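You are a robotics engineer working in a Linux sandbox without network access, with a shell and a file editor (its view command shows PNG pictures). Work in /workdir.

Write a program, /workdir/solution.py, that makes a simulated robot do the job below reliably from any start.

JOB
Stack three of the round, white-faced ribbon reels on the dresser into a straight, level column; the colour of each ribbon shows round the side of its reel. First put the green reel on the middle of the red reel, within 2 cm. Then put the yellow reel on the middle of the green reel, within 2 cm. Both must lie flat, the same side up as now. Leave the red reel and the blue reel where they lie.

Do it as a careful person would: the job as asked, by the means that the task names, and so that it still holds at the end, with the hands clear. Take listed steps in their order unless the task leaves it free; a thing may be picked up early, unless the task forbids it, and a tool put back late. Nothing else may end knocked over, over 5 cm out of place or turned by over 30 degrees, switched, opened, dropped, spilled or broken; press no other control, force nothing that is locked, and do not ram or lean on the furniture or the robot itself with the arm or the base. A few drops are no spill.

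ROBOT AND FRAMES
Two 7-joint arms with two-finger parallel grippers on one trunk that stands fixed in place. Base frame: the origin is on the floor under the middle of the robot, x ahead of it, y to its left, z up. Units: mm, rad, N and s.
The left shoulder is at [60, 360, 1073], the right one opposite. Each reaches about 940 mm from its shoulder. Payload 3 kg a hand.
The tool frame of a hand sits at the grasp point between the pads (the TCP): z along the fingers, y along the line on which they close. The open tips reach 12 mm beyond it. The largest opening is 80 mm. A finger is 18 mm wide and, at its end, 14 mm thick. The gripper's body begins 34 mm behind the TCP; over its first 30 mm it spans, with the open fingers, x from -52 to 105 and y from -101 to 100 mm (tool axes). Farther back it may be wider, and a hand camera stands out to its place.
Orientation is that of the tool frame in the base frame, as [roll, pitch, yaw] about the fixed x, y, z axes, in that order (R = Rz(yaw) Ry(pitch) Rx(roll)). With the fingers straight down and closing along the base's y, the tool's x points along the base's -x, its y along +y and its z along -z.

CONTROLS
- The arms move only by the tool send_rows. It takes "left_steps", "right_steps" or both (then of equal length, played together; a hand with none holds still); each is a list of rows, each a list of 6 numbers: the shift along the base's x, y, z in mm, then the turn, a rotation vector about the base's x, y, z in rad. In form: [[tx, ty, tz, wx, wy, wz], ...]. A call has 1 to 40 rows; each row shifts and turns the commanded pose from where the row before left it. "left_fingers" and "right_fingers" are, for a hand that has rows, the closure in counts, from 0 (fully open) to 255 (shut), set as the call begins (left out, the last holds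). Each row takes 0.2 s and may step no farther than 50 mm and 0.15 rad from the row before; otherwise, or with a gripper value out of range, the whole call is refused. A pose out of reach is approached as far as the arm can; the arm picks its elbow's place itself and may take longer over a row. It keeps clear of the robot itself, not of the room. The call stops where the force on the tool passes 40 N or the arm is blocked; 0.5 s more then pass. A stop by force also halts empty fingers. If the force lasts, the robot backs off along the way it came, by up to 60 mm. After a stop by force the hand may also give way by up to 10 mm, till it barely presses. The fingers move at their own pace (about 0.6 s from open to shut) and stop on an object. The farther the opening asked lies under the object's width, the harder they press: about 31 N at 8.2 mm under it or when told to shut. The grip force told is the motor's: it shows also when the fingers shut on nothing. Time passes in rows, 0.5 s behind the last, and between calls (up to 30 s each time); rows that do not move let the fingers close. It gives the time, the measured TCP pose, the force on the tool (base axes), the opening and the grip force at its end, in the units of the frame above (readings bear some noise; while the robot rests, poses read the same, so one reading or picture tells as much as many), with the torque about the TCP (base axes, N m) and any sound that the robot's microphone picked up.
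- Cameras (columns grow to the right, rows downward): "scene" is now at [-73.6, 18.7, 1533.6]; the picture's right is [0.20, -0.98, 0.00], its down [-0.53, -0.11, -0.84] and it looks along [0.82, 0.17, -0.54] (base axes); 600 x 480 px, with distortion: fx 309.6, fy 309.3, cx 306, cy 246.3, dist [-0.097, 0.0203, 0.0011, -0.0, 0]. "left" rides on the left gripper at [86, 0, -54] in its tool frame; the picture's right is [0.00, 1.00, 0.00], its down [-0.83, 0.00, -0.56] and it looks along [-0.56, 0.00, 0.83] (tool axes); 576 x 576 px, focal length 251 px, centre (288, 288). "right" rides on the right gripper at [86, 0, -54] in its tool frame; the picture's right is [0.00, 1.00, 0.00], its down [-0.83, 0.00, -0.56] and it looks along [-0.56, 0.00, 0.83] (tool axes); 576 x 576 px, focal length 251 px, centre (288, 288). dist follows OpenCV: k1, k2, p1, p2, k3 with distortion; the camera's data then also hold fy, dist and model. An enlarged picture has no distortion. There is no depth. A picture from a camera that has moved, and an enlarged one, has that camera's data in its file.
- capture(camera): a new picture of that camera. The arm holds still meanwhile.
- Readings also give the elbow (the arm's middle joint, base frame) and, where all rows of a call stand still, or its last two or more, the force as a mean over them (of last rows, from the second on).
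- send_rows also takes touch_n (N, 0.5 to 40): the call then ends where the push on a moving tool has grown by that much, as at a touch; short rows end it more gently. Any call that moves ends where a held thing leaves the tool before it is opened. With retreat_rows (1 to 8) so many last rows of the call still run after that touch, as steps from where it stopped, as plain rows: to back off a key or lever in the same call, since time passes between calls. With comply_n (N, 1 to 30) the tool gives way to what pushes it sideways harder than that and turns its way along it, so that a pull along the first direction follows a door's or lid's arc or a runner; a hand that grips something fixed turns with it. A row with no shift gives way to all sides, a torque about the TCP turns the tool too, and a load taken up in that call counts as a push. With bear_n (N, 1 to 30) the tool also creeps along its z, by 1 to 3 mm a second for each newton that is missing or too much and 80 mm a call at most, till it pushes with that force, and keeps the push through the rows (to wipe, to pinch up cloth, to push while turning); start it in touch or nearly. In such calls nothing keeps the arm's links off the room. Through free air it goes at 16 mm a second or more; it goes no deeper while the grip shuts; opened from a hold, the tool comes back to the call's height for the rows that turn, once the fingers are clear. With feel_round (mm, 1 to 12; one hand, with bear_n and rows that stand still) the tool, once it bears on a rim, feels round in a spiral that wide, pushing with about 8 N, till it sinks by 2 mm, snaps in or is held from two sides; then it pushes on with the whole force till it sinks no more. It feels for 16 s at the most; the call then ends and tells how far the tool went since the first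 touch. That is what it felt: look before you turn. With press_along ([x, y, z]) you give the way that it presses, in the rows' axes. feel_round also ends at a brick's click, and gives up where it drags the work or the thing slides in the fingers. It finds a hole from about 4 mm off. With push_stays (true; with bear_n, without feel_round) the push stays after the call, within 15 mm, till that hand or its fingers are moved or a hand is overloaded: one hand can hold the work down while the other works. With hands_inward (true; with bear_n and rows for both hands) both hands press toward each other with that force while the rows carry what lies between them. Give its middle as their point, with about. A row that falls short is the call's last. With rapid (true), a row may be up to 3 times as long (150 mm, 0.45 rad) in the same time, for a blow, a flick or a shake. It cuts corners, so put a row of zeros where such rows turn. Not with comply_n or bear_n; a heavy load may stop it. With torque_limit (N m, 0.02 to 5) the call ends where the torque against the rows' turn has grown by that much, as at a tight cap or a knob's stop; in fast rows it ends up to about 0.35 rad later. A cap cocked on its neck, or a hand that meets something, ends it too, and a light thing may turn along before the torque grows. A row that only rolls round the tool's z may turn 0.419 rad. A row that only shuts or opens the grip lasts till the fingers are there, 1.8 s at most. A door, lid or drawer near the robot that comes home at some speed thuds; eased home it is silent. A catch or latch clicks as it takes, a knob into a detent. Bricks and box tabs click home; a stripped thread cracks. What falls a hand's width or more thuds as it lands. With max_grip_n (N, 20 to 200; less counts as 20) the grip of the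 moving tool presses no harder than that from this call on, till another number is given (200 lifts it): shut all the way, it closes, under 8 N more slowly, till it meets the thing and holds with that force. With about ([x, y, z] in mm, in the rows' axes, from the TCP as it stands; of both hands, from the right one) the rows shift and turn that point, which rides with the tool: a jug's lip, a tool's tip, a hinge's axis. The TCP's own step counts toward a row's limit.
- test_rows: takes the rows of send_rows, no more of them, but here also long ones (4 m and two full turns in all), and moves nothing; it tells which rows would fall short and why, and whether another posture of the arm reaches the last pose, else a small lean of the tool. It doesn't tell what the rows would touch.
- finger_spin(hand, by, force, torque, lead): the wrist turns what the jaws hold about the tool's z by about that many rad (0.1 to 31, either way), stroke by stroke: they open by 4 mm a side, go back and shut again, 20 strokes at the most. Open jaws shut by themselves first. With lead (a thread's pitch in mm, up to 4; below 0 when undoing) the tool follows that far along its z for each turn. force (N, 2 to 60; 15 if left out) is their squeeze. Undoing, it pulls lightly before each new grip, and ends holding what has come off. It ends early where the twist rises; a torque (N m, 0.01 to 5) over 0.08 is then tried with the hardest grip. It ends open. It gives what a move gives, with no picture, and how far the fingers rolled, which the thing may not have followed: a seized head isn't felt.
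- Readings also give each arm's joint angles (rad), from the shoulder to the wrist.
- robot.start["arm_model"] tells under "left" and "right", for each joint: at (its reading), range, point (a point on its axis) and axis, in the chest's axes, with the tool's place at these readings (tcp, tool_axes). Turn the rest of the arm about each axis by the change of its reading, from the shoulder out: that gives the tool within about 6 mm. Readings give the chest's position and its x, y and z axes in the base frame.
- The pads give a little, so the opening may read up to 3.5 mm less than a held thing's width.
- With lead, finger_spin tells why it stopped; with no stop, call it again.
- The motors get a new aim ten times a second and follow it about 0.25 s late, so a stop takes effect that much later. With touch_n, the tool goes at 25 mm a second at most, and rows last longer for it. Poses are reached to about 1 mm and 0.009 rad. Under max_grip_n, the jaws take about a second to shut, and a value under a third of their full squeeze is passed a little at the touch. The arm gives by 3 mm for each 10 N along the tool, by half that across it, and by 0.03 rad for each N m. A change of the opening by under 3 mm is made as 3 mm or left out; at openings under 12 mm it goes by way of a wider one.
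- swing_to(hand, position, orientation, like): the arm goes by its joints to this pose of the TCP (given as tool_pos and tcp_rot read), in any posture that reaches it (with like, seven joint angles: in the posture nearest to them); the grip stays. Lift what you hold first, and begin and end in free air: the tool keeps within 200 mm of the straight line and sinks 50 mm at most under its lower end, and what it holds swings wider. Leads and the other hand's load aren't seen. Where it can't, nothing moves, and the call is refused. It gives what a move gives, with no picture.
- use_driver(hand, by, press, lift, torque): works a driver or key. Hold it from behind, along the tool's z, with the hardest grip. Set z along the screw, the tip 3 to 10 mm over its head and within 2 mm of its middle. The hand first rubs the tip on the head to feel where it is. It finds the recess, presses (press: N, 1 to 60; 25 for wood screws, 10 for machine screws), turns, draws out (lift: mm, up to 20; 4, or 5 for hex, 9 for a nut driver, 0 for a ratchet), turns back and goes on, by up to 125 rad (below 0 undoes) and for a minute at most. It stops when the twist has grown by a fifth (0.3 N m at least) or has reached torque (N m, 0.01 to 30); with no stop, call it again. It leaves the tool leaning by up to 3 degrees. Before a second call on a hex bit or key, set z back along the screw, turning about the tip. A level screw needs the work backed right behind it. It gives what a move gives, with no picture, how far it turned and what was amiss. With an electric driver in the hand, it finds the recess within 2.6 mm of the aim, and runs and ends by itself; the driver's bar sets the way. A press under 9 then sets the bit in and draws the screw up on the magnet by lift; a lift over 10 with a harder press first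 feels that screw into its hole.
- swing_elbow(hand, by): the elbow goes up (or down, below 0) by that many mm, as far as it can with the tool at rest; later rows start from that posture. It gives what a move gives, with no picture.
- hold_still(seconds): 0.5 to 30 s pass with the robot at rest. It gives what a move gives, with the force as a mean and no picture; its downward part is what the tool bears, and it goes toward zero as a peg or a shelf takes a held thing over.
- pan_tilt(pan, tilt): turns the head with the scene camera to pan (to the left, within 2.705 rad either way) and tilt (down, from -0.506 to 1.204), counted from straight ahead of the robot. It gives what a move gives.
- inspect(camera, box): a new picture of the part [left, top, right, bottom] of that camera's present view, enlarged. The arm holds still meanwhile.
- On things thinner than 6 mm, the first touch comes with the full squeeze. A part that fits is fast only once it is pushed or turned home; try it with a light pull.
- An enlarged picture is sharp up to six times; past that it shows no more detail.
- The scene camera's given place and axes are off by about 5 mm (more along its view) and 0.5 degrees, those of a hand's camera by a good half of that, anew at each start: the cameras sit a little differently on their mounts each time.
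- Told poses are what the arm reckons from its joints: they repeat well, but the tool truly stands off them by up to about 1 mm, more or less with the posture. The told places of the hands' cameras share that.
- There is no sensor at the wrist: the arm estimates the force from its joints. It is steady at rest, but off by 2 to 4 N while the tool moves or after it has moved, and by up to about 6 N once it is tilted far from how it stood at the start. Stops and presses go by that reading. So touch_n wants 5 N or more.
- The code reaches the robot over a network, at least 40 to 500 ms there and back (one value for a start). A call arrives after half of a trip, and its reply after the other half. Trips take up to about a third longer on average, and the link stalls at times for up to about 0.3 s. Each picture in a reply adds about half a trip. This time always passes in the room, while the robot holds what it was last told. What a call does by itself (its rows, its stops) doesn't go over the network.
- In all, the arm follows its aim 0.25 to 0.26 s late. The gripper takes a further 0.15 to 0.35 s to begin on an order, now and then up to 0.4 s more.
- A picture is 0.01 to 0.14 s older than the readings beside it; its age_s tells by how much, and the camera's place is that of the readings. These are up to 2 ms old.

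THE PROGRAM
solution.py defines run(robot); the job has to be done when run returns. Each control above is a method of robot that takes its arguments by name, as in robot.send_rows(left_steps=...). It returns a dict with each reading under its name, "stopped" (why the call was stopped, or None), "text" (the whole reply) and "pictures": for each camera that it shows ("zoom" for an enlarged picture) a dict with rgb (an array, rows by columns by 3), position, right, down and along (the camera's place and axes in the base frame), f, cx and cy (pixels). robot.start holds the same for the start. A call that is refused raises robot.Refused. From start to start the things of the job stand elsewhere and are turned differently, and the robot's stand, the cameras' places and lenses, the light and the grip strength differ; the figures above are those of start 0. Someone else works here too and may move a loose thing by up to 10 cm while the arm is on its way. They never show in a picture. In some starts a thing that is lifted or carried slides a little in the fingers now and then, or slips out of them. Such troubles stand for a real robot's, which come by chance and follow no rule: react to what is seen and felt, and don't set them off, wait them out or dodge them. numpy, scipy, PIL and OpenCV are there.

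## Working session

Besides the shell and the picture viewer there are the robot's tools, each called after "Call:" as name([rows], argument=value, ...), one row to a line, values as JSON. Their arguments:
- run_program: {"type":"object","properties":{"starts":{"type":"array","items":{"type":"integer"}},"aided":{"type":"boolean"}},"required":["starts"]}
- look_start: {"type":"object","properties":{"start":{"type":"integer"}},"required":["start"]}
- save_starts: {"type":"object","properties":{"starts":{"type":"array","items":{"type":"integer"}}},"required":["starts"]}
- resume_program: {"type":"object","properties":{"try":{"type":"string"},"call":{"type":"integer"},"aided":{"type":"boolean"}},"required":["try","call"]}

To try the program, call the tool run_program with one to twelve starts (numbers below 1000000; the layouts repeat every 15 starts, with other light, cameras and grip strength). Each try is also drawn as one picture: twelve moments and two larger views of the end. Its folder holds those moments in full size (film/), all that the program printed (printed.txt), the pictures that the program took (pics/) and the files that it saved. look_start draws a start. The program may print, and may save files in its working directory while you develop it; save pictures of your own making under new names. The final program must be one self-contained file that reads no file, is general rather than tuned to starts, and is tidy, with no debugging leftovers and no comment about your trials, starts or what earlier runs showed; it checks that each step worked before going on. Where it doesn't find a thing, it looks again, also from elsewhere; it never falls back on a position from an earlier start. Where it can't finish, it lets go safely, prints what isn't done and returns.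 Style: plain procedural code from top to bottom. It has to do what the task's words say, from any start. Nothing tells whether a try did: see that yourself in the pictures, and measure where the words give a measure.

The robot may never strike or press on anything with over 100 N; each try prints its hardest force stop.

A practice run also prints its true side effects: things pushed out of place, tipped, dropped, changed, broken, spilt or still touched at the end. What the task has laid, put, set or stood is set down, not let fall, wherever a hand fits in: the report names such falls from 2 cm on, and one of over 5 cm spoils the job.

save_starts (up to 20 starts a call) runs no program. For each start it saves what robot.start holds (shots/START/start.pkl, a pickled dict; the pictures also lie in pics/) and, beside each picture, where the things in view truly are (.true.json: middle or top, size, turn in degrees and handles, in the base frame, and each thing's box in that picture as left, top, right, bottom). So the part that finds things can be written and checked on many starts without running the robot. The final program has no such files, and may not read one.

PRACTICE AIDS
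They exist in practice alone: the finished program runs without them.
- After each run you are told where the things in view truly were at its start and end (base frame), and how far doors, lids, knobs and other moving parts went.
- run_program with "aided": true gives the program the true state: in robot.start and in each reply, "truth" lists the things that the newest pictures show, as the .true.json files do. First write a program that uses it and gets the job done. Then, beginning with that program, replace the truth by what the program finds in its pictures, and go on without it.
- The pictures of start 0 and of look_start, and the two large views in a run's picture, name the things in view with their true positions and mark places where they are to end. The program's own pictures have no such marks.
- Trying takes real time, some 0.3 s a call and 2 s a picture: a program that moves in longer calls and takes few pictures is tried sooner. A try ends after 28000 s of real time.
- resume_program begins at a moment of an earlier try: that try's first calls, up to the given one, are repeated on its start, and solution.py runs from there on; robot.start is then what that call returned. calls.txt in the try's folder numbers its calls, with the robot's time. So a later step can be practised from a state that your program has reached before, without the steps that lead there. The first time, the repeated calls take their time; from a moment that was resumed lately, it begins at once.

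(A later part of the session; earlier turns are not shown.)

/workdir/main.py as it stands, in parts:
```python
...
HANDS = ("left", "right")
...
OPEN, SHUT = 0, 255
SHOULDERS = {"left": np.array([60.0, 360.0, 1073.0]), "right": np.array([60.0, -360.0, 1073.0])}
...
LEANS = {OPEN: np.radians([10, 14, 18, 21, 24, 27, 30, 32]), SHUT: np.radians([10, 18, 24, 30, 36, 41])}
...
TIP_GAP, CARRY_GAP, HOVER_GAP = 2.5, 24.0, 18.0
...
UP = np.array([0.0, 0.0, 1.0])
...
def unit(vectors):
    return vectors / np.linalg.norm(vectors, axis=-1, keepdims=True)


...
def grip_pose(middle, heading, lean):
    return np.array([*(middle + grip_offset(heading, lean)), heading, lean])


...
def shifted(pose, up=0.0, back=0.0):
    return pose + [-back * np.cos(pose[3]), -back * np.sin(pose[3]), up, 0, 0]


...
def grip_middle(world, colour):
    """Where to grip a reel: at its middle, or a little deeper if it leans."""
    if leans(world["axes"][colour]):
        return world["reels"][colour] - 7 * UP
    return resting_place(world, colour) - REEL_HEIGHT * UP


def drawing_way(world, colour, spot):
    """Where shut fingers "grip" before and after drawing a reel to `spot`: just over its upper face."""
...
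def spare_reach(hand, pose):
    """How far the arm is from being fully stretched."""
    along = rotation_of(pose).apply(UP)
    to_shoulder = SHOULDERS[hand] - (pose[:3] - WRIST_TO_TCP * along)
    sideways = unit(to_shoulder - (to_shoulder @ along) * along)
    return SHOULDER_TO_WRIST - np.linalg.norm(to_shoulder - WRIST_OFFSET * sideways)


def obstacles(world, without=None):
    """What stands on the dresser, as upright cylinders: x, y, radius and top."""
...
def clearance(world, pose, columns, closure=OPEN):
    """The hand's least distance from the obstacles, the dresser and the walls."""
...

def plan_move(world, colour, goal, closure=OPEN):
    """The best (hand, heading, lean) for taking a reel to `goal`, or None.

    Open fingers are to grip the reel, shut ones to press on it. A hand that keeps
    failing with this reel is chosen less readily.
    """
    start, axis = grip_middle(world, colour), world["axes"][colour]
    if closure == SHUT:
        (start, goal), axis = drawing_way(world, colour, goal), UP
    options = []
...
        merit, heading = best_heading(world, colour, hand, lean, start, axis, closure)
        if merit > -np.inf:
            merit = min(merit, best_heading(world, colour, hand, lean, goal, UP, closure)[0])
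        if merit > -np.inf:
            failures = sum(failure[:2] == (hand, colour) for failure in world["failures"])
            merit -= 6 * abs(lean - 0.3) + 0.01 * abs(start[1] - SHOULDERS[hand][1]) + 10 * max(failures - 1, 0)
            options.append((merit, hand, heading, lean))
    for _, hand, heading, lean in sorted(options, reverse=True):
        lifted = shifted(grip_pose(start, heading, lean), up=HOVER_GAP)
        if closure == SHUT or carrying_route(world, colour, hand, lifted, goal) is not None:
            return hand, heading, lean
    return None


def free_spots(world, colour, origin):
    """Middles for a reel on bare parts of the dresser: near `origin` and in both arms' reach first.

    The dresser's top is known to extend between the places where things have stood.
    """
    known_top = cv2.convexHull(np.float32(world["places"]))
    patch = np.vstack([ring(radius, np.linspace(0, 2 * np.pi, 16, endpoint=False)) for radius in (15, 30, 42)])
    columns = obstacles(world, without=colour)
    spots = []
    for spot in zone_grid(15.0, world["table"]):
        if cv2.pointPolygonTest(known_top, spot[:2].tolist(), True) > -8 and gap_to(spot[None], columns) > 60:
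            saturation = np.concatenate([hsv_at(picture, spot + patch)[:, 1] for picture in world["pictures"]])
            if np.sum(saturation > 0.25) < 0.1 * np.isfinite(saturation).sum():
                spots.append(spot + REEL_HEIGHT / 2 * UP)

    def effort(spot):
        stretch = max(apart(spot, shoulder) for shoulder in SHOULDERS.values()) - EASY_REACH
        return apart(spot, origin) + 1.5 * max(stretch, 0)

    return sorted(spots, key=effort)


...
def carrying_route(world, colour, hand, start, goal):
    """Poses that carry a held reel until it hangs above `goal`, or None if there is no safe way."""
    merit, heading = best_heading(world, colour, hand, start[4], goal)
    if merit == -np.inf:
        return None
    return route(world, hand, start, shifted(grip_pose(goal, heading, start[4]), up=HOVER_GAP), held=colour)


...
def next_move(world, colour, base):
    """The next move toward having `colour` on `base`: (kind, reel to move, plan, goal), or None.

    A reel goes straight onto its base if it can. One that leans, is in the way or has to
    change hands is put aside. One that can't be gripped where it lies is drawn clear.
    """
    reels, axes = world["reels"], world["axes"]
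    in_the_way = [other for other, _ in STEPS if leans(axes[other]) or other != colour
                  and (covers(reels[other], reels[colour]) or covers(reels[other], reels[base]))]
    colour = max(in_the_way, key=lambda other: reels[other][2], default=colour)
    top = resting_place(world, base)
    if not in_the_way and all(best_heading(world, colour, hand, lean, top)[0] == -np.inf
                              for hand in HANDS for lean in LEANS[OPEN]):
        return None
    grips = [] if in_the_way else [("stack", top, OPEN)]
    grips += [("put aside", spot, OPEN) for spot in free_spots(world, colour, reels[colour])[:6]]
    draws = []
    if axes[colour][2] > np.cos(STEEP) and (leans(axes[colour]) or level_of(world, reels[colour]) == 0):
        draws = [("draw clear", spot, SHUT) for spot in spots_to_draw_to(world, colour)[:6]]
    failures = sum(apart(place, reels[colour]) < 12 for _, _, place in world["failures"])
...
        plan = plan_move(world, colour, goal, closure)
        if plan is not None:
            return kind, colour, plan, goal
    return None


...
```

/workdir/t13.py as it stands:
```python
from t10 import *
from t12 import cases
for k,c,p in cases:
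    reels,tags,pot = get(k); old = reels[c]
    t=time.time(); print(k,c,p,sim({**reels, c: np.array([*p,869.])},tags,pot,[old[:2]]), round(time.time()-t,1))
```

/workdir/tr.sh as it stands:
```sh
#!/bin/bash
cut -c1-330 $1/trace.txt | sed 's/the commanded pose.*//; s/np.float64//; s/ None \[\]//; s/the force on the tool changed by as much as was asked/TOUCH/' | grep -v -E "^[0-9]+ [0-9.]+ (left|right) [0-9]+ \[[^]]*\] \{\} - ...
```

```bash
cd /workdir && python3 - <<'EOF'
s = open('main.py').read()
def rep(a, b):
    global s
    assert s.count(a) == 1, (s.count(a), a)
    s = s.replace(a, b)
i, j = s.index('def plan_move('), s.index('def free_spots(')
s = s[:i] + '''def ways_to_hold(world, colour, middles, axis, closure):
    """Each safe (hand, heading, lean) at the first of the middles that also serves the others, best first.

    A hand that is far off or keeps failing with this reel is chosen less readily.
    """
    options = []
    for hand, lean in itertools.product(HANDS, LEANS[closure]):
        merit, heading = best_heading(world, colour, hand, lean, middles[0], axis, closure)
        if merit > -np.inf:
            merit = min([merit] + [best_heading(world, colour, hand, lean, middle)[0] for middle in middles[1:]])
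            failures = sum(failure[:2] == (hand, colour) for failure in world["failures"])
            merit -= 6 * abs(lean - 0.3) + 0.01 * abs(middles[0][1] - SHOULDERS[hand][1]) + 10 * max(failures - 1, 0)
            options.append((merit, hand, heading, lean))
    return [option[1:] for option in sorted(options, reverse=True) if option[0] > -np.inf]


def plan_grip(world, colour, goal):
    """The best (hand, heading, lean) for gripping a reel and carrying it to `goal`, or None."""
    start = grip_middle(world, colour)
    for hand, heading, lean in ways_to_hold(world, colour, [start, goal], world["axes"][colour], OPEN):
        lifted = shifted(grip_pose(start, heading, lean), up=HOVER_GAP)
        if carrying_route(world, colour, hand, lifted, goal) is not None:
            return hand, heading, lean
    return None


def plan_draw(world, colour, spot):
    """The best (hand, heading, lean) for pressing on a reel and drawing it to `spot`, or None."""
    way = np.linspace(*drawing_way(world, colour, spot), 8)
    columns = obstacles(world, without=colour)
    for hand, heading, lean in ways_to_hold(world, colour, way[:1], UP, SHUT):
        poses = [grip_pose(middle, heading, lean) for middle in way]
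        if all(min(spare_reach(hand, pose), clearance(world, pose, columns, SHUT)) > 3 for pose in poses):
            return hand, heading, lean
    return None


''' + s[j:]
rep('''[("stack", top, OPEN)]''', '''[("stack", top, plan_grip)]''')
rep('''("put aside", spot, OPEN)''', '''("put aside", spot, plan_grip)''')
rep('''("draw clear", spot, SHUT)''', '''("draw clear", spot, plan_draw)''')
rep('''    for kind, goal, closure in grips + draws if failures < 3 else draws + grips:
        plan = plan_move(world, colour, goal, closure)
''', '''    for kind, goal, planner in grips + draws if failures < 3 else draws + grips:
        plan = planner(world, colour, goal)
''')
open('main.py', 'w').write(s)
EOF
python3 t13.py
(cat main.py devfoot.py; cat <<'EOF'
_bh = best_heading
def best_heading(world, colour, hand, *a, **k):
    return (-np.inf, 0) if hand == "right" else _bh(world, colour, hand, *a, **k)
EOF
) > solution.py
```

```text
0 yellow (901, 21) (['sgL', 'dyR', 'syL'], True) 0.6
6 yellow (910, 51) (['sgL', 'dyL', 'syL'], True) 0.6
6 yellow (901, 21) (['sgL', 'dyR', 'syL'], True) 0.6
7 yellow (972, -259) (['sgL', 'dyR', 'syR'], True) 0.6
7 yellow (970, -167) (['sgL', 'dyR', 'syR'], True) 0.5
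10 yellow (921, -33) (['sgL', 'dyR', 'syL'], True) 0.6
10 yellow (896, 22) (['sgL', 'dyR', 'syL'], True) 0.6
12 yellow (911, -15) (['sgL', 'dyL', 'syL'], True) 0.7
12 yellow (894, 24) (['sgL', 'dyR', 'syR'], True) 0.8
9 green (896, 68) (['dgL', 'sgL', 'syR'], True) 0.6
7 red (904, -1) ([], False) 0.0
```

Call:
run_program(starts=[8,12,10], aided=true)

```text
start 8: the program ran to its end; ended at 151 s after 120 calls; force stops 0; side effects: none; picture: runs/019_start8/film.png
truly, at the start (base frame, mm): ribbon reel middle [693.0, 176.0, 869.0], turned 89.0 degrees; ribbon reel middle [722.0, 88.0, 869.0], turned 111.0 degrees; ribbon reel middle [844.0, -128.0, 869.0], turned 84.0 degrees; spare gift tag middle [678.0, -159.0, 864.0], turned -5.0 degrees; spare gift tag middle [674.0, -156.0, 862.0], turned 0.0 degrees; spare gift tag middle [670.0, -153.0, 861.0], turned -10.0 degrees; spare gift tag middle [670.0, -283.0, 861.0], turned -10.0 degrees; spare gift tag middle [674.0, -286.0, 862.0], turned 0.0 degrees; spare gift tag middle [678.0, -289.0, 864.0], turned -5.0 degrees; pencil middle [833.0, 166.0, 949.0], turned -29.0 degrees; ribbon reel middle [800.0, -293.0, 869.0], turned -90.0 degrees; pen middle [836.0, 135.0, 935.0], turned 29.0 degrees; marker pen middle [863.0, 167.0, 931.0], turned 17.0 degrees; pen middle [859.0, 122.0, 935.0], turned 91.0 degrees; pen pot middle [861.0, 150.0, 909.0], turned -90.0 degrees; top left dresser drawer middle [711.0, 144.0, 735.0], slid to 0.0 (shut 0.0, open 343.0)
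truly, at the end (base frame, mm): ribbon reel middle [722.0, 88.0, 887.0], turned 77.0 degrees; ribbon reel middle [722.0, 88.0, 869.0], turned 111.0 degrees; ribbon reel middle [720.0, 88.0, 905.0], turned 94.0 degrees; spare gift tag middle [670.0, -283.0, 861.0], turned -10.0 degrees; spare gift tag middle [674.0, -286.0, 862.0], turned 0.0 degrees; spare gift tag middle [678.0, -289.0, 864.0], turned -5.0 degrees; pencil middle [833.0, 166.0, 949.0], turned -29.0 degrees; pen middle [836.0, 135.0, 935.0], turned 29.0 degrees; spare gift tag middle [678.0, -159.0, 864.0], turned -5.0 degrees; spare gift tag middle [674.0, -156.0, 862.0], turned 0.0 degrees; spare gift tag middle [670.0, -153.0, 861.0], turned -10.0 degrees; marker pen middle [863.0, 167.0, 931.0], turned 17.0 degrees; pen middle [859.0, 122.0, 935.0], turned 91.0 degrees; ribbon reel middle [800.0, -293.0, 869.0], turned -90.0 degrees; pen middle [885.0, 164.0, 935.0], turned -152.0 degrees; pen pot middle [861.0, 150.0, 909.0], turned -90.0 degrees
truly, parts that move: top left dresser drawer slides from 0 (shut) to 343 (open) mm: 0 at the start, 0 to 0 on the way, 0 at the end; second left dresser drawer slides from 0 (shut) to 343 (open) mm: 0 at the start, 0 to 0 on the way, 0 at the end; top right dresser drawer slides from 0 (shut) to 343 (open) mm: 0 at the start, 0 to 0 on the way, 0 at the end
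stack: the green reel, with the left hand
the fingers did not get hold of the green reel
stack: the green reel, with the left hand
draw clear: the yellow reel, with the left hand
stack: the yellow reel, with the left hand
done: the green reel lies on the red one, 1 mm off its middle
done: the yellow reel lies on the green one, 2 mm off its middle

start 12: the program ran to its end; ended at 128 s after 103 calls; force stops 0; side effects: none; picture: runs/019_start12/film.png
truly, at the start (base frame, mm): ribbon reel middle [650.0, 197.0, 869.0], turned -150.0 degrees; ribbon reel middle [737.0, -30.0, 869.0], turned 94.0 degrees; ribbon reel middle [867.0, -46.0, 869.0], turned -57.0 degrees; spare gift tag middle [649.0, -176.0, 864.0], turned -5.0 degrees; spare gift tag middle [645.0, -173.0, 862.0], turned 0.0 degrees; spare gift tag middle [641.0, -170.0, 861.0], turned -10.0 degrees; spare gift tag middle [649.0, -46.0, 864.0], turned -5.0 degrees; spare gift tag middle [645.0, -43.0, 862.0], turned 0.0 degrees; spare gift tag middle [641.0, -40.0, 861.0], turned -10.0 degrees; ribbon reel middle [771.0, -180.0, 869.0], turned -90.0 degrees; pencil middle [883.0, 166.0, 949.0], turned -29.0 degrees; pen middle [886.0, 135.0, 935.0], turned 29.0 degrees; pen middle [909.0, 122.0, 935.0], turned 91.0 degrees; marker pen middle [913.0, 167.0, 931.0], turned 17.0 degrees
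truly, at the end (base frame, mm): ribbon reel middle [736.0, -30.0, 887.0], turned -165.0 degrees; ribbon reel middle [737.0, -30.0, 869.0], turned 94.0 degrees; ribbon reel middle [739.0, -31.0, 905.0], turned -61.0 degrees; spare gift tag middle [649.0, -176.0, 864.0], turned -5.0 degrees; spare gift tag middle [645.0, -173.0, 862.0], turned 0.0 degrees; spare gift tag middle [641.0, -170.0, 861.0], turned -10.0 degrees; pencil middle [883.0, 166.0, 949.0], turned -29.0 degrees; spare gift tag middle [641.0, -40.0, 861.0], turned -10.0 degrees; ribbon reel middle [771.0, -180.0, 869.0], turned -90.0 degrees; spare gift tag middle [645.0, -43.0, 862.0], turned 0.0 degrees; pen middle [886.0, 135.0, 935.0], turned 29.0 degrees; spare gift tag middle [649.0, -46.0, 864.0], turned -5.0 degrees; marker pen middle [913.0, 167.0, 931.0], turned 17.0 degrees; pen middle [909.0, 122.0, 935.0], turned 91.0 degrees; pen pot middle [911.0, 150.0, 909.0], turned -90.0 degrees; pen middle [935.0, 164.0, 935.0], turned -152.0 degrees
truly, parts that move: top left dresser drawer slides from 0 (shut) to 343 (open) mm: 0 at the start, 0 to 0 on the way, 0 at the end; top right dresser drawer slides from 0 (shut) to 343 (open) mm: 0 at the start, 0 to 0 on the way, 0 at the end
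stack: the green reel, with the left hand
draw clear: the yellow reel, with the left hand
stack: the yellow reel, with the left hand
done: the green reel lies on the red one, 1 mm off its middle
done: the yellow reel lies on the green one, 2 mm off its middle

start 10: the program ran to its end; ended at 130 s after 123 calls; force stops 0; side effects: none; picture: runs/019_start10/film.png
truly, at the start (base frame, mm): ribbon reel middle [632.0, 246.0, 869.0], turned 17.0 degrees; ribbon reel middle [774.0, 166.0, 869.0], turned -48.0 degrees; ribbon reel middle [859.0, -64.0, 869.0], turned -30.0 degrees; spare gift tag middle [720.0, -179.0, 861.0], turned -10.0 degrees; spare gift tag middle [724.0, -182.0, 862.0], turned 0.0 degrees; spare gift tag middle [728.0, -185.0, 864.0], turned -5.0 degrees; spare gift tag middle [728.0, -55.0, 864.0], turned -5.0 degrees; spare gift tag middle [724.0, -52.0, 862.0], turned 0.0 degrees; spare gift tag middle [720.0, -49.0, 861.0], turned -10.0 degrees; ribbon reel middle [850.0, -189.0, 869.0], turned -90.0 degrees; pen middle [886.0, 85.0, 935.0], turned 29.0 degrees; pencil middle [883.0, 116.0, 949.0], turned -29.0 degrees; pen middle [909.0, 72.0, 935.0], turned 91.0 degrees; pencil middle [938.0, 84.0, 949.0], turned 150.0 degrees; top right dresser drawer middle [761.0, -274.0, 735.0], slid to 0.0 (shut 0.0, open 343.0); marker pen middle [913.0, 117.0, 931.0], turned 17.0 degrees
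truly, at the end (base frame, mm): ribbon reel middle [773.0, 166.0, 887.0], turned 17.0 degrees; ribbon reel middle [774.0, 166.0, 869.0], turned -48.0 degrees; ribbon reel middle [774.0, 166.0, 905.0], turned -19.0 degrees; spare gift tag middle [728.0, -185.0, 864.0], turned -5.0 degrees; spare gift tag middle [724.0, -182.0, 862.0], turned 0.0 degrees; spare gift tag middle [720.0, -179.0, 861.0], turned -10.0 degrees; pencil middle [883.0, 116.0, 949.0], turned -29.0 degrees; pen middle [886.0, 85.0, 935.0], turned 29.0 degrees; spare gift tag middle [719.0, -49.0, 861.0], turned -10.0 degrees; spare gift tag middle [723.0, -52.0, 862.0], turned 0.0 degrees; spare gift tag middle [727.0, -55.0, 864.0], turned -5.0 degrees; marker pen middle [913.0, 117.0, 931.0], turned 17.0 degrees; pen middle [909.0, 72.0, 935.0], turned 91.0 degrees; pen middle [935.0, 114.0, 935.0], turned -152.0 degrees; ribbon reel middle [850.0, -189.0, 869.0], turned -90.0 degrees; pen pot middle [911.0, 100.0, 909.0], turned -90.0 degrees
truly, parts that move: top right dresser drawer slides from 0 (shut) to 343 (open) mm: 0 at the start, 0 to 0 on the way, 0 at the end; top left dresser drawer slides from 0 (shut) to 343 (open) mm: 0 at the start, 0 to 0 on the way, 0 at the end; second left dresser drawer slides from 0 (shut) to 343 (open) mm: 0 at the start, 0 to 0 on the way, 0 at the end
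stack: the green reel, with the left hand
the green reel is not to be seen where it was
stack: the green reel, with the left hand
draw clear: the yellow reel, with the left hand
stack: the yellow reel, with the left hand
done: the green reel lies on the red one, 3 mm off its middle
done: the yellow reel lies on the green one, 1 mm off its middle
```

```bash
cd /workdir && ./tr.sh runs/019_start8 | cut -c1-260 | head -40; echo; ./tr.sh runs/019_start10 | cut -c1-260 | head -44
```

```text
4 inspect scene [([693.0, 176.0, 869.0], 0), ([722.0, 88.0, 869.0], 0), ([844.0, -128.0, 869.0], 0), ([800.0, -293.0, 869.0], 0)]
   # look_over_dresser ({'red': [720.0, 85.6, 870.2], 'yellow': [841.2, -129.8, 869.2], 'green': [690.8, 172.6, 870.1], 'blue': [797.7, -295.0, 867.9]}, 'tilt', {}, 'errors', {'red': 4.6, 'yellow': 4.3, 'green': 5.8, 'blue': 5.3})
   # next_move ('stack', 'green', 'left', [-24.5, 18.0], [720.0, 85.6, 887.6], 'pot', [864.0, 148.0, 860.6], 'table', 860.6)
16 inspect left [([693.0, 176.0, 869.0], 0), ([722.0, 88.0, 869.0], 0), ([844.0, -128.0, 869.0], 0)]
   # look_closely {'green': [692.5, 170.8, 867.7]}
19 18.4 left 24 [0.0, 0.0, -42.4] {'touch_n': 6} -> [691.0, 171.0, 874.4] F [1.2, 0.7, 1.6] w 79.9 0.0 elb [276.9, 308.1, 1310.9] stopped in row 16 (left hand): TOUCH; 
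21 24.5 left 6 [0.0, 0.0, 0.0] {'left_fingers': 255, 'max_grip_n': 22} -> [691.1, 171.2, 876.9] F [0.9, 0.4, 0.6] w 0.0 19.5 elb [276.1, 306.0, 1312.0]
22 27.1 left 6 [0.0, 0.0, 0.0] {'left_fingers': 0, 'max_grip_n': 22} -> [691.1, 171.3, 876.9] F [0.8, 0.4, 0.5] w 79.5 0.0 elb [276.1, 306.0, 1312.0]
27 inspect scene [([762.0, 197.0, 869.0], 0), ([722.0, 88.0, 869.0], 0), ([844.0, -128.0, 869.0], 0), ([800.0, -293.0, 869.0], 0)]
   # look_over_dresser ({'red': [719.7, 85.4, 870.4], 'yellow': [840.9, -129.7, 869.2], 'green': [760.0, 193.9, 870.1], 'blue': [797.2, -294.9, 868.4]}, 'tilt', {}, 'errors', {'red': 4.6, 'yellow': 4.3, 'green': 5.2, 'blue': 5.3})
   # next_move ('stack', 'green', 'left', [-13.3, 18.0], [719.7, 85.4, 887.2], 'pot', [864.0, 148.0, 860.2], 'table', 860.2)
40 inspect left [([762.0, 197.0, 869.0], 0), ([722.0, 88.0, 869.0], 0), ([844.0, -128.0, 869.0], 0)]
   # look_closely {'green': [762.6, 192.0, 867.9]}
43 48.2 left 24 [0.0, 0.0, -42.2] {'touch_n': 6} -> [761.8, 192.2, 874.3] F [0.6, 0.3, 1.3] w 79.5 0.1 elb [311.0, 307.9, 1275.1] stopped in row 17 (left hand): TOUCH; 
45 52.0 left 6 [0.0, 0.0, 0.0] {'left_fingers': 255, 'max_grip_n': 22} -> [760.9, 192.5, 876.5] F [1.0, 0.2, 1.0] w 58.7 19.0 elb [310.1, 309.1, 1275.9]
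51 inspect left [([718.0, 86.0, 903.0], 1), ([722.0, 88.0, 869.0], 0), ([844.0, -128.0, 869.0], 0)]
   # look_closely {'green': [718.0, 81.1, 901.6], 'red': [720.6, 83.3, 868.8]}
53 62.8 left 18 [0.0, 0.0, -28.2] {'touch_n': 6} -> [721.5, 87.2, 896.9] F [1.0, -0.1, 2.4] w 58.7 18.9 elb [291.0, 280.0, 1288.9] stopped in row 11 (left hand): TOUCH; 
54 65.0 left 6 [0.0, 0.0, 0.0] {'left_fingers': 0, 'max_grip_n': 22} -> [721.5, 87.2, 896.9] F [1.2, -0.1, 1.8] w 79.5 0.1 elb [291.0, 280.0, 1288.9]
59 inspect scene [([722.0, 88.0, 887.0], 0), ([722.0, 88.0, 869.0], 0), ([844.0, -128.0, 869.0], 0), ([800.0, -293.0, 869.0], 0)]
   # look_over_dresser ({'red': [719.5, 85.4, 870.9], 'yellow': [840.7, -129.7, 869.6], 'green': [719.1, 85.0, 888.5], 'blue': [797.1, -294.7, 868.4]}, 'tilt', {}, 'errors', {'red': 4.6, 'yellow': 4.3, 'green': 4.6, 'blue': 5.3})
   # next_move ('draw clear', 'yellow', 'left', [-31.9, 36.0], [765.0, -60.0, 869.1], 'pot', [864.0, 148.0, 860.1], 'table', 860.1)
72 85.9 left 6 [0.0, 0.0, 0.0] {'left_fingers': 255, 'max_grip_n': 22} -> [827.0, -117.5, 941.6] F [-0.1, -0.1, -0.6] w 0.0 30.9 elb [341.1, 199.0, 1118.0]
73 91.7 left 30 [0.0, 0.0, -57.0] {'touch_n': 6} -> [827.6, -117.5, 893.1] F [0.1, 0.3, 1.2] w 0.0 30.9 elb [342.0, 196.1, 1084.1] stopped in row 26 (left hand): TOUCH; 
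74 100.3 left 40 [-58.2, 53.6, 0.0] {'bear_n': 6, 'press_along': [0, 0, -1]} -> [768.1, -66.2, 892.9] F [2.1, -1.1, 7.3] w 0.0 30.9 elb [326.0, 228.2, 1208.0]
75 103.3 left 12 [-17.5, 16.1, 0.0] {'bear_n': 6, 'press_along': [0, 0, -1]} -> [749.9, -51.2, 892.8] F [1.4, -1.5, 7.7] w 0.0 31.2 elb [319.2, 234.9, 1228.8]
78 108.2 left 6 [0.0, 0.0, 0.0] {'left_fingers': 0, 'max_grip_n': 22} -> [750.1, -51.5, 945.4] F [0.8, -0.6, 0.0] w 79.5 0.2 elb [304.9, 245.0, 1255.2]
83 inspect scene [([722.0, 88.0, 887.0], 0), ([722.0, 88.0, 869.0], 0), ([768.0, -65.0, 869.0], 0), ([800.0, -293.0, 869.0], 0)]
   # look_over_dresser ({'red': [719.8, 85.6, 870.2], 'yellow': [765.7, -66.4, 870.1], 'green': [719.1, 84.9, 888.6], 'blue': [797.3, -294.8, 868.2]}, 'tilt', {}, 'errors', {'red': 4.6, 'yellow': 3.9, 'green': 4.6, 'blue': 5.3})
   # next_move ('stack', 'yellow', 'left', [-31.1, 18.0], [719.1, 84.9, 905.1], 'pot', [864.0, 148.0, 860.1], 'table', 860.1)
   # look_closely {'yellow': [766.1, -68.8, 869.4]}
98 129.0 left 24 [0.0, 0.0, -40.7] {'touch_n': 6} -> [765.1, -68.3, 874.5] F [-0.9, -0.2, 1.4] w 79.5 0.2 elb [334.0, 216.9, 1178.9] stopped in row 18 (left hand): TOUCH; 
100 132.8 left 6 [0.0, 0.0, 0.0] {'left_fingers': 255, 'max_grip_n': 22} -> [764.8, -67.1, 876.1] F [-0.1, -0.8, 0.9] w 58.7 19.1 elb [333.0, 217.0, 1179.9]
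105 inspect left [([722.0, 88.0, 887.0], 0), ([722.0, 88.0, 869.0], 0), ([719.0, 84.0, 920.0], 4)]
   # look_closely {'yellow': [719.5, 79.1, 917.0], 'green': [719.9, 83.2, 887.3]}
107 142.3 left 18 [0.0, 0.0, -28.7] {'touch_n': 6} -> [717.7, 88.8, 917.5] F [0.8, -0.7, 0.8] w 58.4 19.5 elb [283.9, 287.9, 1300.1] stopped in row 9 (left hand): TOUCH; 
108 144.5 left 6 [0.0, 0.0, 0.0] {'left_fingers': 0, 'max_grip_n': 22} -> [717.8, 88.8, 917.5] F [0.9, -0.8, 0.9] w 79.9 0.0 elb [283.9, 287.9, 1300.1]
113 inspect scene [([722.0, 88.0, 887.0], 0), ([722.0, 88.0, 869.0], 0), ([720.0, 88.0, 905.0], 0), ([800.0, -293.0, 869.0], 0)]
   # look_over_dresser ({'red': [719.5, 85.5, 870.6], 'yellow': [716.9, 85.6, 907.3], 'green': [719.3, 84.9, 888.5], 'blue': [797.3, -294.8, 868.4]}, 'tilt', {}, 'errors', {'red': 4.7, 'yellow': 4.5, 'green': 4.6, 'blue': 5.3})

4 inspect scene [([632.0, 246.0, 869.0], 0), ([774.0, 166.0, 869.0], 0), ([859.0, -64.0, 869.0], 0), ([850.0, -189.0, 869.0], 0)]
   # look_over_dresser ({'red': [774.7, 165.2, 869.2], 'yellow': [859.1, -65.5, 869.8], 'green': [634.5, 248.7, 869.7], 'blue': [849.8, -191.5, 868.7]}, 'tilt', {}, 'errors', {'red': 5.2, 'yellow': 4.4, 'green': 12.8, 'blue': 5.5})
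   # look_over_dresser ({'red': [775.2, 165.2, 869.0], 'yellow': [858.9, -66.2, 869.6], 'green': [632.6, 246.0, 867.4], 'blue': [851.0, -192.1, 869.0]}, 'tilt', {}, 'errors', {'red': 4.1, 'yellow': 3.3, 'green': 6.5, 'blue': 4.1})
   # next_move ('stack', 'green', 'left', [-11.3, 18.0], [775.2, 165.2, 887.0], 'pot', [916.0, 96.0, 860.4], 'table', 860.0)
24 inspect left [([646.0, 199.0, 869.0], 0), ([774.0, 166.0, 869.0], 0), ([859.0, -64.0, 869.0], 0)]
   # look_closely {'green': None}
30 inspect scene [([654.0, 170.0, 869.0], 0), ([774.0, 166.0, 869.0], 0), ([859.0, -64.0, 869.0], 0), ([850.0, -189.0, 869.0], 0)]
   # look_over_dresser ({'red': [774.7, 164.9, 869.1], 'yellow': [859.0, -65.8, 869.7], 'green': [651.7, 169.0, 868.1], 'blue': [850.2, -192.2, 868.4]}, 'tilt', {}, 'errors', {'red': 5.2, 'yellow': 4.4, 'green': 5.7, 'blue': 5.5})
   # next_move ('stack', 'green', 'left', [-17.9, 18.0], [774.7, 164.9, 886.8], 'pot', [916.0, 96.0, 859.8], 'table', 859.8)
42 inspect left [([654.0, 170.0, 869.0], 0), ([774.0, 166.0, 869.0], 0), ([859.0, -64.0, 869.0], 0)]
   # look_closely {'green': [653.0, 168.2, 868.3]}
45 35.9 left 24 [0.0, 0.0, -42.0] {'touch_n': 6} -> [652.1, 168.7, 874.7] F [-0.7, -1.6, 0.0] w 80.0 0.0 elb [259.2, 314.0, 1327.9] stopped in row 15 (left hand): TOUCH; 
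47 39.2 left 6 [0.0, 0.0, 0.0] {'left_fingers': 255, 'max_grip_n': 22} -> [651.8, 168.8, 877.2] F [0.8, -0.8, -0.2] w 58.8 20.3 elb [257.0, 313.9, 1328.9]
52 inspect left [([776.0, 164.0, 905.0], 1), ([774.0, 166.0, 869.0], 0), ([859.0, -64.0, 869.0], 0)]
   # look_closely {'green': [775.9, 162.8, 905.1], 'red': [771.9, 164.6, 869.6]}
54 48.2 left 18 [0.0, 0.0, -28.1] {'touch_n': 6} -> [770.5, 166.8, 894.8] F [0.8, -0.7, -1.4] w 58.8 20.6 elb [312.1, 309.0, 1273.9] stopped in row 15 (left hand): TOUCH; 
55 50.4 left 6 [0.0, 0.0, 0.0] {'left_fingers': 0, 'max_grip_n': 22} -> [770.5, 166.8, 894.8] F [0.9, -0.9, -1.5] w 79.8 0.1 elb [312.1, 309.0, 1273.9]
61 inspect scene [([773.0, 166.0, 887.0], 0), ([774.0, 166.0, 869.0], 0), ([859.0, -64.0, 869.0], 0), ([850.0, -189.0, 869.0], 0)]
   # look_over_dresser ({'red': [775.0, 165.0, 869.0], 'yellow': [858.9, -65.5, 869.6], 'green': [772.7, 165.0, 887.7], 'blue': [850.9, -192.0, 868.0]}, 'tilt', {}, 'errors', {'red': 5.2, 'yellow': 4.4, 'green': 5.1, 'blue': 5.5})
   # next_move ('draw clear', 'yellow', 'left', [-19.8, 36.0], [795.0, -15.0, 869.5], 'pot', [916.0, 96.0, 860.5], 'table', 860.5)
74 70.1 left 6 [0.0, 0.0, 0.0] {'left_fingers': 255, 'max_grip_n': 22} -> [843.4, -53.2, 941.0] F [1.8, -0.3, 0.3] w 0.0 0.1 elb [344.0, 224.0, 1158.9]
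75 76.3 left 30 [0.0, 0.0, -56.0] {'touch_n': 6} -> [843.4, -53.2, 893.1] F [1.4, -2.1, 0.3] w 0.0 0.0 elb [349.1, 220.2, 1132.0] stopped in row 28 (left hand): TOUCH; 
76 84.9 left 40 [-62.4, 49.3, 0.0] {'bear_n': 6, 'press_along': [0, 0, -1]} -> [780.2, -7.1, 892.8] F [3.7, -3.0, 5.8] w 0.0 0.1 elb [323.0, 240.0, 1225.0]
77 85.6 left 1 [-1.6, 1.2, 0.0] {'bear_n': 6, 'press_along': [0, 0, -1]} -> [778.1, -5.5, 892.8] F [4.5, -2.9, 6.2] w 0.0 0.1 elb [322.0, 240.2, 1226.9]
80 90.3 left 6 [0.0, 0.0, 0.0] {'left_fingers': 0, 'max_grip_n': 22} -> [777.9, -5.2, 945.3] F [1.2, -0.3, -1.0] w 80.0 0.0 elb [309.1, 250.1, 1253.9]
85 inspect scene [([773.0, 166.0, 887.0], 0), ([774.0, 166.0, 869.0], 0), ([794.0, -18.0, 869.0], 0), ([850.0, -189.0, 869.0], 0)]
   # look_over_dresser ({'red': [774.7, 164.7, 869.2], 'yellow': [794.3, -19.0, 870.1], 'green': [772.6, 164.8, 887.7], 'blue': [850.9, -191.9, 868.2]}, 'tilt', {}, 'errors', {'red': 5.2, 'yellow': 4.1, 'green': 5.1, 'blue': 5.5})
   # next_move ('stack', 'yellow', 'left', [-27.3, 18.0], [772.6, 164.8, 905.5], 'pot', [916.0, 96.0, 860.5], 'table', 860.5)
98 inspect left [([773.0, 166.0, 887.0], 0), ([774.0, 166.0, 869.0], 0), ([794.0, -18.0, 869.0], 0)]
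   # look_closely {'yellow': [791.1, -18.0, 871.1]}
100 109.3 left 24 [0.0, 0.0, -42.5] {'touch_n': 6} -> [790.6, -17.6, 878.4] F [-0.2, -1.1, 1.6] w 80.0 0.1 elb [342.0, 237.0, 1184.2] stopped in row 13 (left hand): TOUCH; 
102 112.7 left 6 [0.0, 0.0, 0.0] {'left_fingers': 255, 'max_grip_n': 22} -> [789.5, -17.6, 880.6] F [-0.6, -1.2, -1.4] w 58.6 20.4 elb [341.0, 236.9, 1186.2]
107 inspect left [([773.0, 166.0, 887.0], 0), ([774.0, 166.0, 869.0], 0), ([776.0, 164.0, 924.0], 0)]
   # look_closely {'yellow': [773.6, 162.8, 924.5], 'green': [770.8, 164.7, 887.3]}
109 122.2 left 18 [0.0, 0.0, -28.3] {'touch_n': 6} -> [769.4, 166.9, 916.3] F [1.5, -0.6, 0.7] w 58.6 20.0 elb [304.9, 312.1, 1284.0] stopped in row 13 (left hand): TOUCH; 
110 124.2 left 6 [0.0, 0.0, 0.0] {'left_fingers': 0, 'max_grip_n': 22} -> [769.4, 166.9, 916.4] F [1.5, -0.4, 0.4] w 79.6 0.1 elb [304.9, 312.1, 1284.0]
116 inspect scene [([773.0, 166.0, 887.0], 0), ([774.0, 166.0, 869.0], 0), ([774.0, 166.0, 905.0], 0), ([850.0, -189.0, 869.0], 0)]
   # look_over_dresser ({'red': [775.1, 165.0, 869.0], 'yellow': [773.3, 164.0, 906.7], 'green': [772.4, 164.5, 888.4], 'blue': [850.1, -191.6, 868.8]}, 'tilt', {}, 'errors', {'red': 5.2, 'yellow': 4.9, 'green': 5.0, 'blue': 5.5})
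```

```bash
cd /workdir && (cat main.py devfoot.py; cat <<'EOF'
_po = put_on
_once = []
def put_on(robot, world, colour, hand, base):
    if not _once:
        _once.append(1)
        way = unit((world["reels"][colour] - world["reels"][base]) * (1 - UP))
        world["reels"][base] = world["reels"][base] + 45 * way + 55 * np.array([-abs(way[1]), 0, 0])
        print("DEV wrong base", world["reels"][base])
    return _po(robot, world, colour, hand, base)
EOF
) > solution.py
```

```text
(no output)
```

Call:
run_program(starts=[4,5,9], aided=true)

```text
start 4: the program ran to its end; ended at 100 s after 80 calls; force stops 0; side effects: none; picture: runs/020_start4/film.png
truly, at the start (base frame, mm): ribbon reel middle [659.0, 253.0, 869.0], turned -168.0 degrees; ribbon reel middle [711.0, -72.0, 869.0], turned 51.0 degrees; ribbon reel middle [824.0, -195.0, 869.0], turned 176.0 degrees; spare gift tag middle [674.0, -154.0, 862.0], turned 0.0 degrees; spare gift tag middle [678.0, -157.0, 864.0], turned -5.0 degrees; spare gift tag middle [670.0, -151.0, 861.0], turned -10.0 degrees; spare gift tag middle [670.0, -281.0, 861.0], turned -10.0 degrees; spare gift tag middle [674.0, -284.0, 862.0], turned 0.0 degrees; spare gift tag middle [678.0, -287.0, 864.0], turned -5.0 degrees; pencil middle [833.0, 116.0, 949.0], turned -29.0 degrees; ribbon reel middle [800.0, -291.0, 869.0], turned -90.0 degrees; pen middle [836.0, 85.0, 935.0], turned 29.0 degrees; marker pen middle [863.0, 117.0, 931.0], turned 17.0 degrees; pen middle [859.0, 72.0, 935.0], turned 91.0 degrees; pen middle [885.0, 114.0, 935.0], turned -152.0 degrees; pencil middle [888.0, 84.0, 949.0], turned 150.0 degrees
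truly, at the end (base frame, mm): ribbon reel middle [711.0, -71.0, 887.0], turned 170.0 degrees; ribbon reel middle [711.0, -72.0, 869.0], turned 51.0 degrees; ribbon reel middle [713.0, -71.0, 905.0], turned 173.0 degrees; spare gift tag middle [670.0, -281.0, 861.0], turned -10.0 degrees; spare gift tag middle [674.0, -284.0, 862.0], turned 0.0 degrees; spare gift tag middle [678.0, -287.0, 864.0], turned -5.0 degrees; pencil middle [833.0, 116.0, 949.0], turned -29.0 degrees; spare gift tag middle [678.0, -157.0, 864.0], turned -5.0 degrees; spare gift tag middle [674.0, -154.0, 862.0], turned 0.0 degrees; spare gift tag middle [670.0, -151.0, 861.0], turned -10.0 degrees; pen middle [836.0, 85.0, 935.0], turned 29.0 degrees; ribbon reel middle [800.0, -291.0, 869.0], turned -90.0 degrees; marker pen middle [863.0, 117.0, 931.0], turned 17.0 degrees; pen middle [859.0, 72.0, 935.0], turned 91.0 degrees; pen middle [885.0, 114.0, 935.0], turned -152.0 degrees; pen pot middle [861.0, 100.0, 909.0], turned -90.0 degrees
truly, parts that move: top left dresser drawer slides from 0 (shut) to 343 (open) mm: 0 at the start, 0 to 0 on the way, 0 at the end; top right dresser drawer slides from 0 (shut) to 343 (open) mm: 0 at the start, 0 to 0 on the way, 0 at the end
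stack: the green reel, with the left hand
DEV wrong base [650.60242731 -28.35253215 870.76173525]
the red reel is not to be seen where it was
stack: the yellow reel, with the right hand
done: the green reel lies on the red one, 1 mm off its middle
done: the yellow reel lies on the green one, 1 mm off its middle

start 5: the program ran to its end; ended at 126 s after 93 calls; force stops 0; side effects: none; picture: runs/020_start5/film.png
truly, at the start (base frame, mm): ribbon reel middle [667.0, 105.0, 869.0], turned -128.0 degrees; ribbon reel middle [807.0, -59.0, 869.0], turned 78.0 degrees; ribbon reel middle [864.0, -217.0, 869.0], turned -113.0 degrees; spare gift tag middle [720.0, -329.0, 861.0], turned -10.0 degrees; spare gift tag middle [724.0, -332.0, 862.0], turned 0.0 degrees; spare gift tag middle [728.0, -335.0, 864.0], turned -5.0 degrees; pencil middle [883.0, 116.0, 949.0], turned -29.0 degrees; spare gift tag middle [720.0, -199.0, 861.0], turned -10.0 degrees; spare gift tag middle [724.0, -202.0, 862.0], turned 0.0 degrees; pen middle [886.0, 85.0, 935.0], turned 29.0 degrees; spare gift tag middle [728.0, -205.0, 864.0], turned -5.0 degrees; marker pen middle [913.0, 117.0, 931.0], turned 17.0 degrees; pen middle [909.0, 72.0, 935.0], turned 91.0 degrees; top left dresser drawer middle [761.0, 94.0, 735.0], slid to 0.0 (shut 0.0, open 343.0); pen pot middle [911.0, 100.0, 909.0], turned -90.0 degrees; pen middle [935.0, 114.0, 935.0], turned -152.0 degrees
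truly, at the end (base frame, mm): ribbon reel middle [807.0, -59.0, 887.0], turned -130.0 degrees; ribbon reel middle [807.0, -59.0, 869.0], turned 78.0 degrees; ribbon reel middle [808.0, -62.0, 905.0], turned -101.0 degrees; spare gift tag middle [720.0, -329.0, 861.0], turned -10.0 degrees; spare gift tag middle [724.0, -332.0, 862.0], turned 0.0 degrees; spare gift tag middle [728.0, -335.0, 864.0], turned -5.0 degrees; spare gift tag middle [724.0, -202.0, 862.0], turned 0.0 degrees; spare gift tag middle [728.0, -205.0, 864.0], turned -5.0 degrees; spare gift tag middle [720.0, -199.0, 861.0], turned -10.0 degrees; pencil middle [883.0, 116.0, 949.0], turned -29.0 degrees; pen middle [886.0, 85.0, 935.0], turned 29.0 degrees; ribbon reel middle [850.0, -339.0, 869.0], turned -90.0 degrees; marker pen middle [913.0, 117.0, 931.0], turned 17.0 degrees; pen middle [909.0, 72.0, 935.0], turned 91.0 degrees; pen middle [935.0, 114.0, 935.0], turned -152.0 degrees; pen pot middle [911.0, 100.0, 909.0], turned -90.0 degrees
truly, parts that move: top left dresser drawer slides from 0 (shut) to 343 (open) mm: 0 at the start, 0 to 0 on the way, 0 at the end; top right dresser drawer slides from 0 (shut) to 343 (open) mm: 0 at the start, 0 to 0 on the way, 0 at the end
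stack: the green reel, with the left hand
DEV wrong base [739.99797072 -25.35897974 866.98905084]
the left hand stopped in row 1 (left hand): the held thing left the tool; the commanded pose is now the measured one
stack: the green reel, with the right hand
stack: the yellow reel, with the right hand
done: the green reel lies on the red one, 1 mm off its middle
done: the yellow reel lies on the green one, 2 mm off its middle

start 9: the program ran to its end; ended at 125 s after 105 calls; force stops 0; side effects: none; picture: runs/020_start9/film.png
truly, at the start (base frame, mm): ribbon reel middle [808.0, 107.0, 869.0], turned 23.0 degrees; ribbon reel middle [749.0, -24.0, 869.0], turned 65.0 degrees; ribbon reel middle [870.0, -121.0, 869.0], turned -172.0 degrees; spare gift tag middle [720.0, -243.0, 861.0], turned -10.0 degrees; spare gift tag middle [724.0, -246.0, 862.0], turned 0.0 degrees; spare gift tag middle [728.0, -249.0, 864.0], turned -5.0 degrees; spare gift tag middle [728.0, -119.0, 864.0], turned -5.0 degrees; spare gift tag middle [724.0, -116.0, 862.0], turned 0.0 degrees; spare gift tag middle [720.0, -113.0, 861.0], turned -10.0 degrees; ribbon reel middle [850.0, -253.0, 869.0], turned -90.0 degrees; top right dresser drawer middle [761.0, -224.0, 735.0], slid to 0.0 (shut 0.0, open 343.0); ruler middle [970.0, -100.0, 861.0], turned -88.0 degrees; pencil middle [883.0, 166.0, 949.0], turned -29.0 degrees; pen middle [886.0, 135.0, 935.0], turned 29.0 degrees
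truly, at the end (base frame, mm): ribbon reel middle [749.0, -23.0, 887.0], turned 2.0 degrees; ribbon reel middle [749.0, -24.0, 869.0], turned 65.0 degrees; ribbon reel middle [749.0, -23.0, 905.0], turned -154.0 degrees; spare gift tag middle [720.0, -243.0, 861.0], turned -10.0 degrees; spare gift tag middle [724.0, -246.0, 862.0], turned 0.0 degrees; spare gift tag middle [728.0, -249.0, 864.0], turned -5.0 degrees; pencil middle [883.0, 166.0, 949.0], turned -29.0 degrees; pen middle [886.0, 135.0, 935.0], turned 29.0 degrees; spare gift tag middle [728.0, -119.0, 864.0], turned -5.0 degrees; spare gift tag middle [724.0, -116.0, 862.0], turned 0.0 degrees; spare gift tag middle [720.0, -113.0, 861.0], turned -10.0 degrees; marker pen middle [913.0, 167.0, 931.0], turned 17.0 degrees; pen middle [909.0, 122.0, 935.0], turned 91.0 degrees; ribbon reel middle [850.0, -253.0, 869.0], turned -90.0 degrees; pen pot middle [911.0, 150.0, 909.0], turned -90.0 degrees; pen middle [935.0, 164.0, 935.0], turned -152.0 degrees
truly, parts that move: top right dresser drawer slides from 0 (shut) to 343 (open) mm: 0 at the start, 0 to 0 on the way, 0 at the end; top left dresser drawer slides from 0 (shut) to 343 (open) mm: 0 at the start, 0 to 0 on the way, 0 at the end; second left dresser drawer slides from 0 (shut) to 343 (open) mm: 0 at the start, 0 to 0 on the way, 0 at the end
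stack: the green reel, with the left hand
DEV wrong base [718.30167367  18.79455734 867.73673372]
the red reel is not to be seen where it was
stack: the yellow reel, with the right hand
the right hand stopped in row 6 (right hand): the held thing left the tool; the commanded pose is now the measured one
stack: the yellow reel, with the right hand
done: the green reel lies on the red one, 1 mm off its middle
done: the yellow reel lies on the green one, 0 mm off its middle
```

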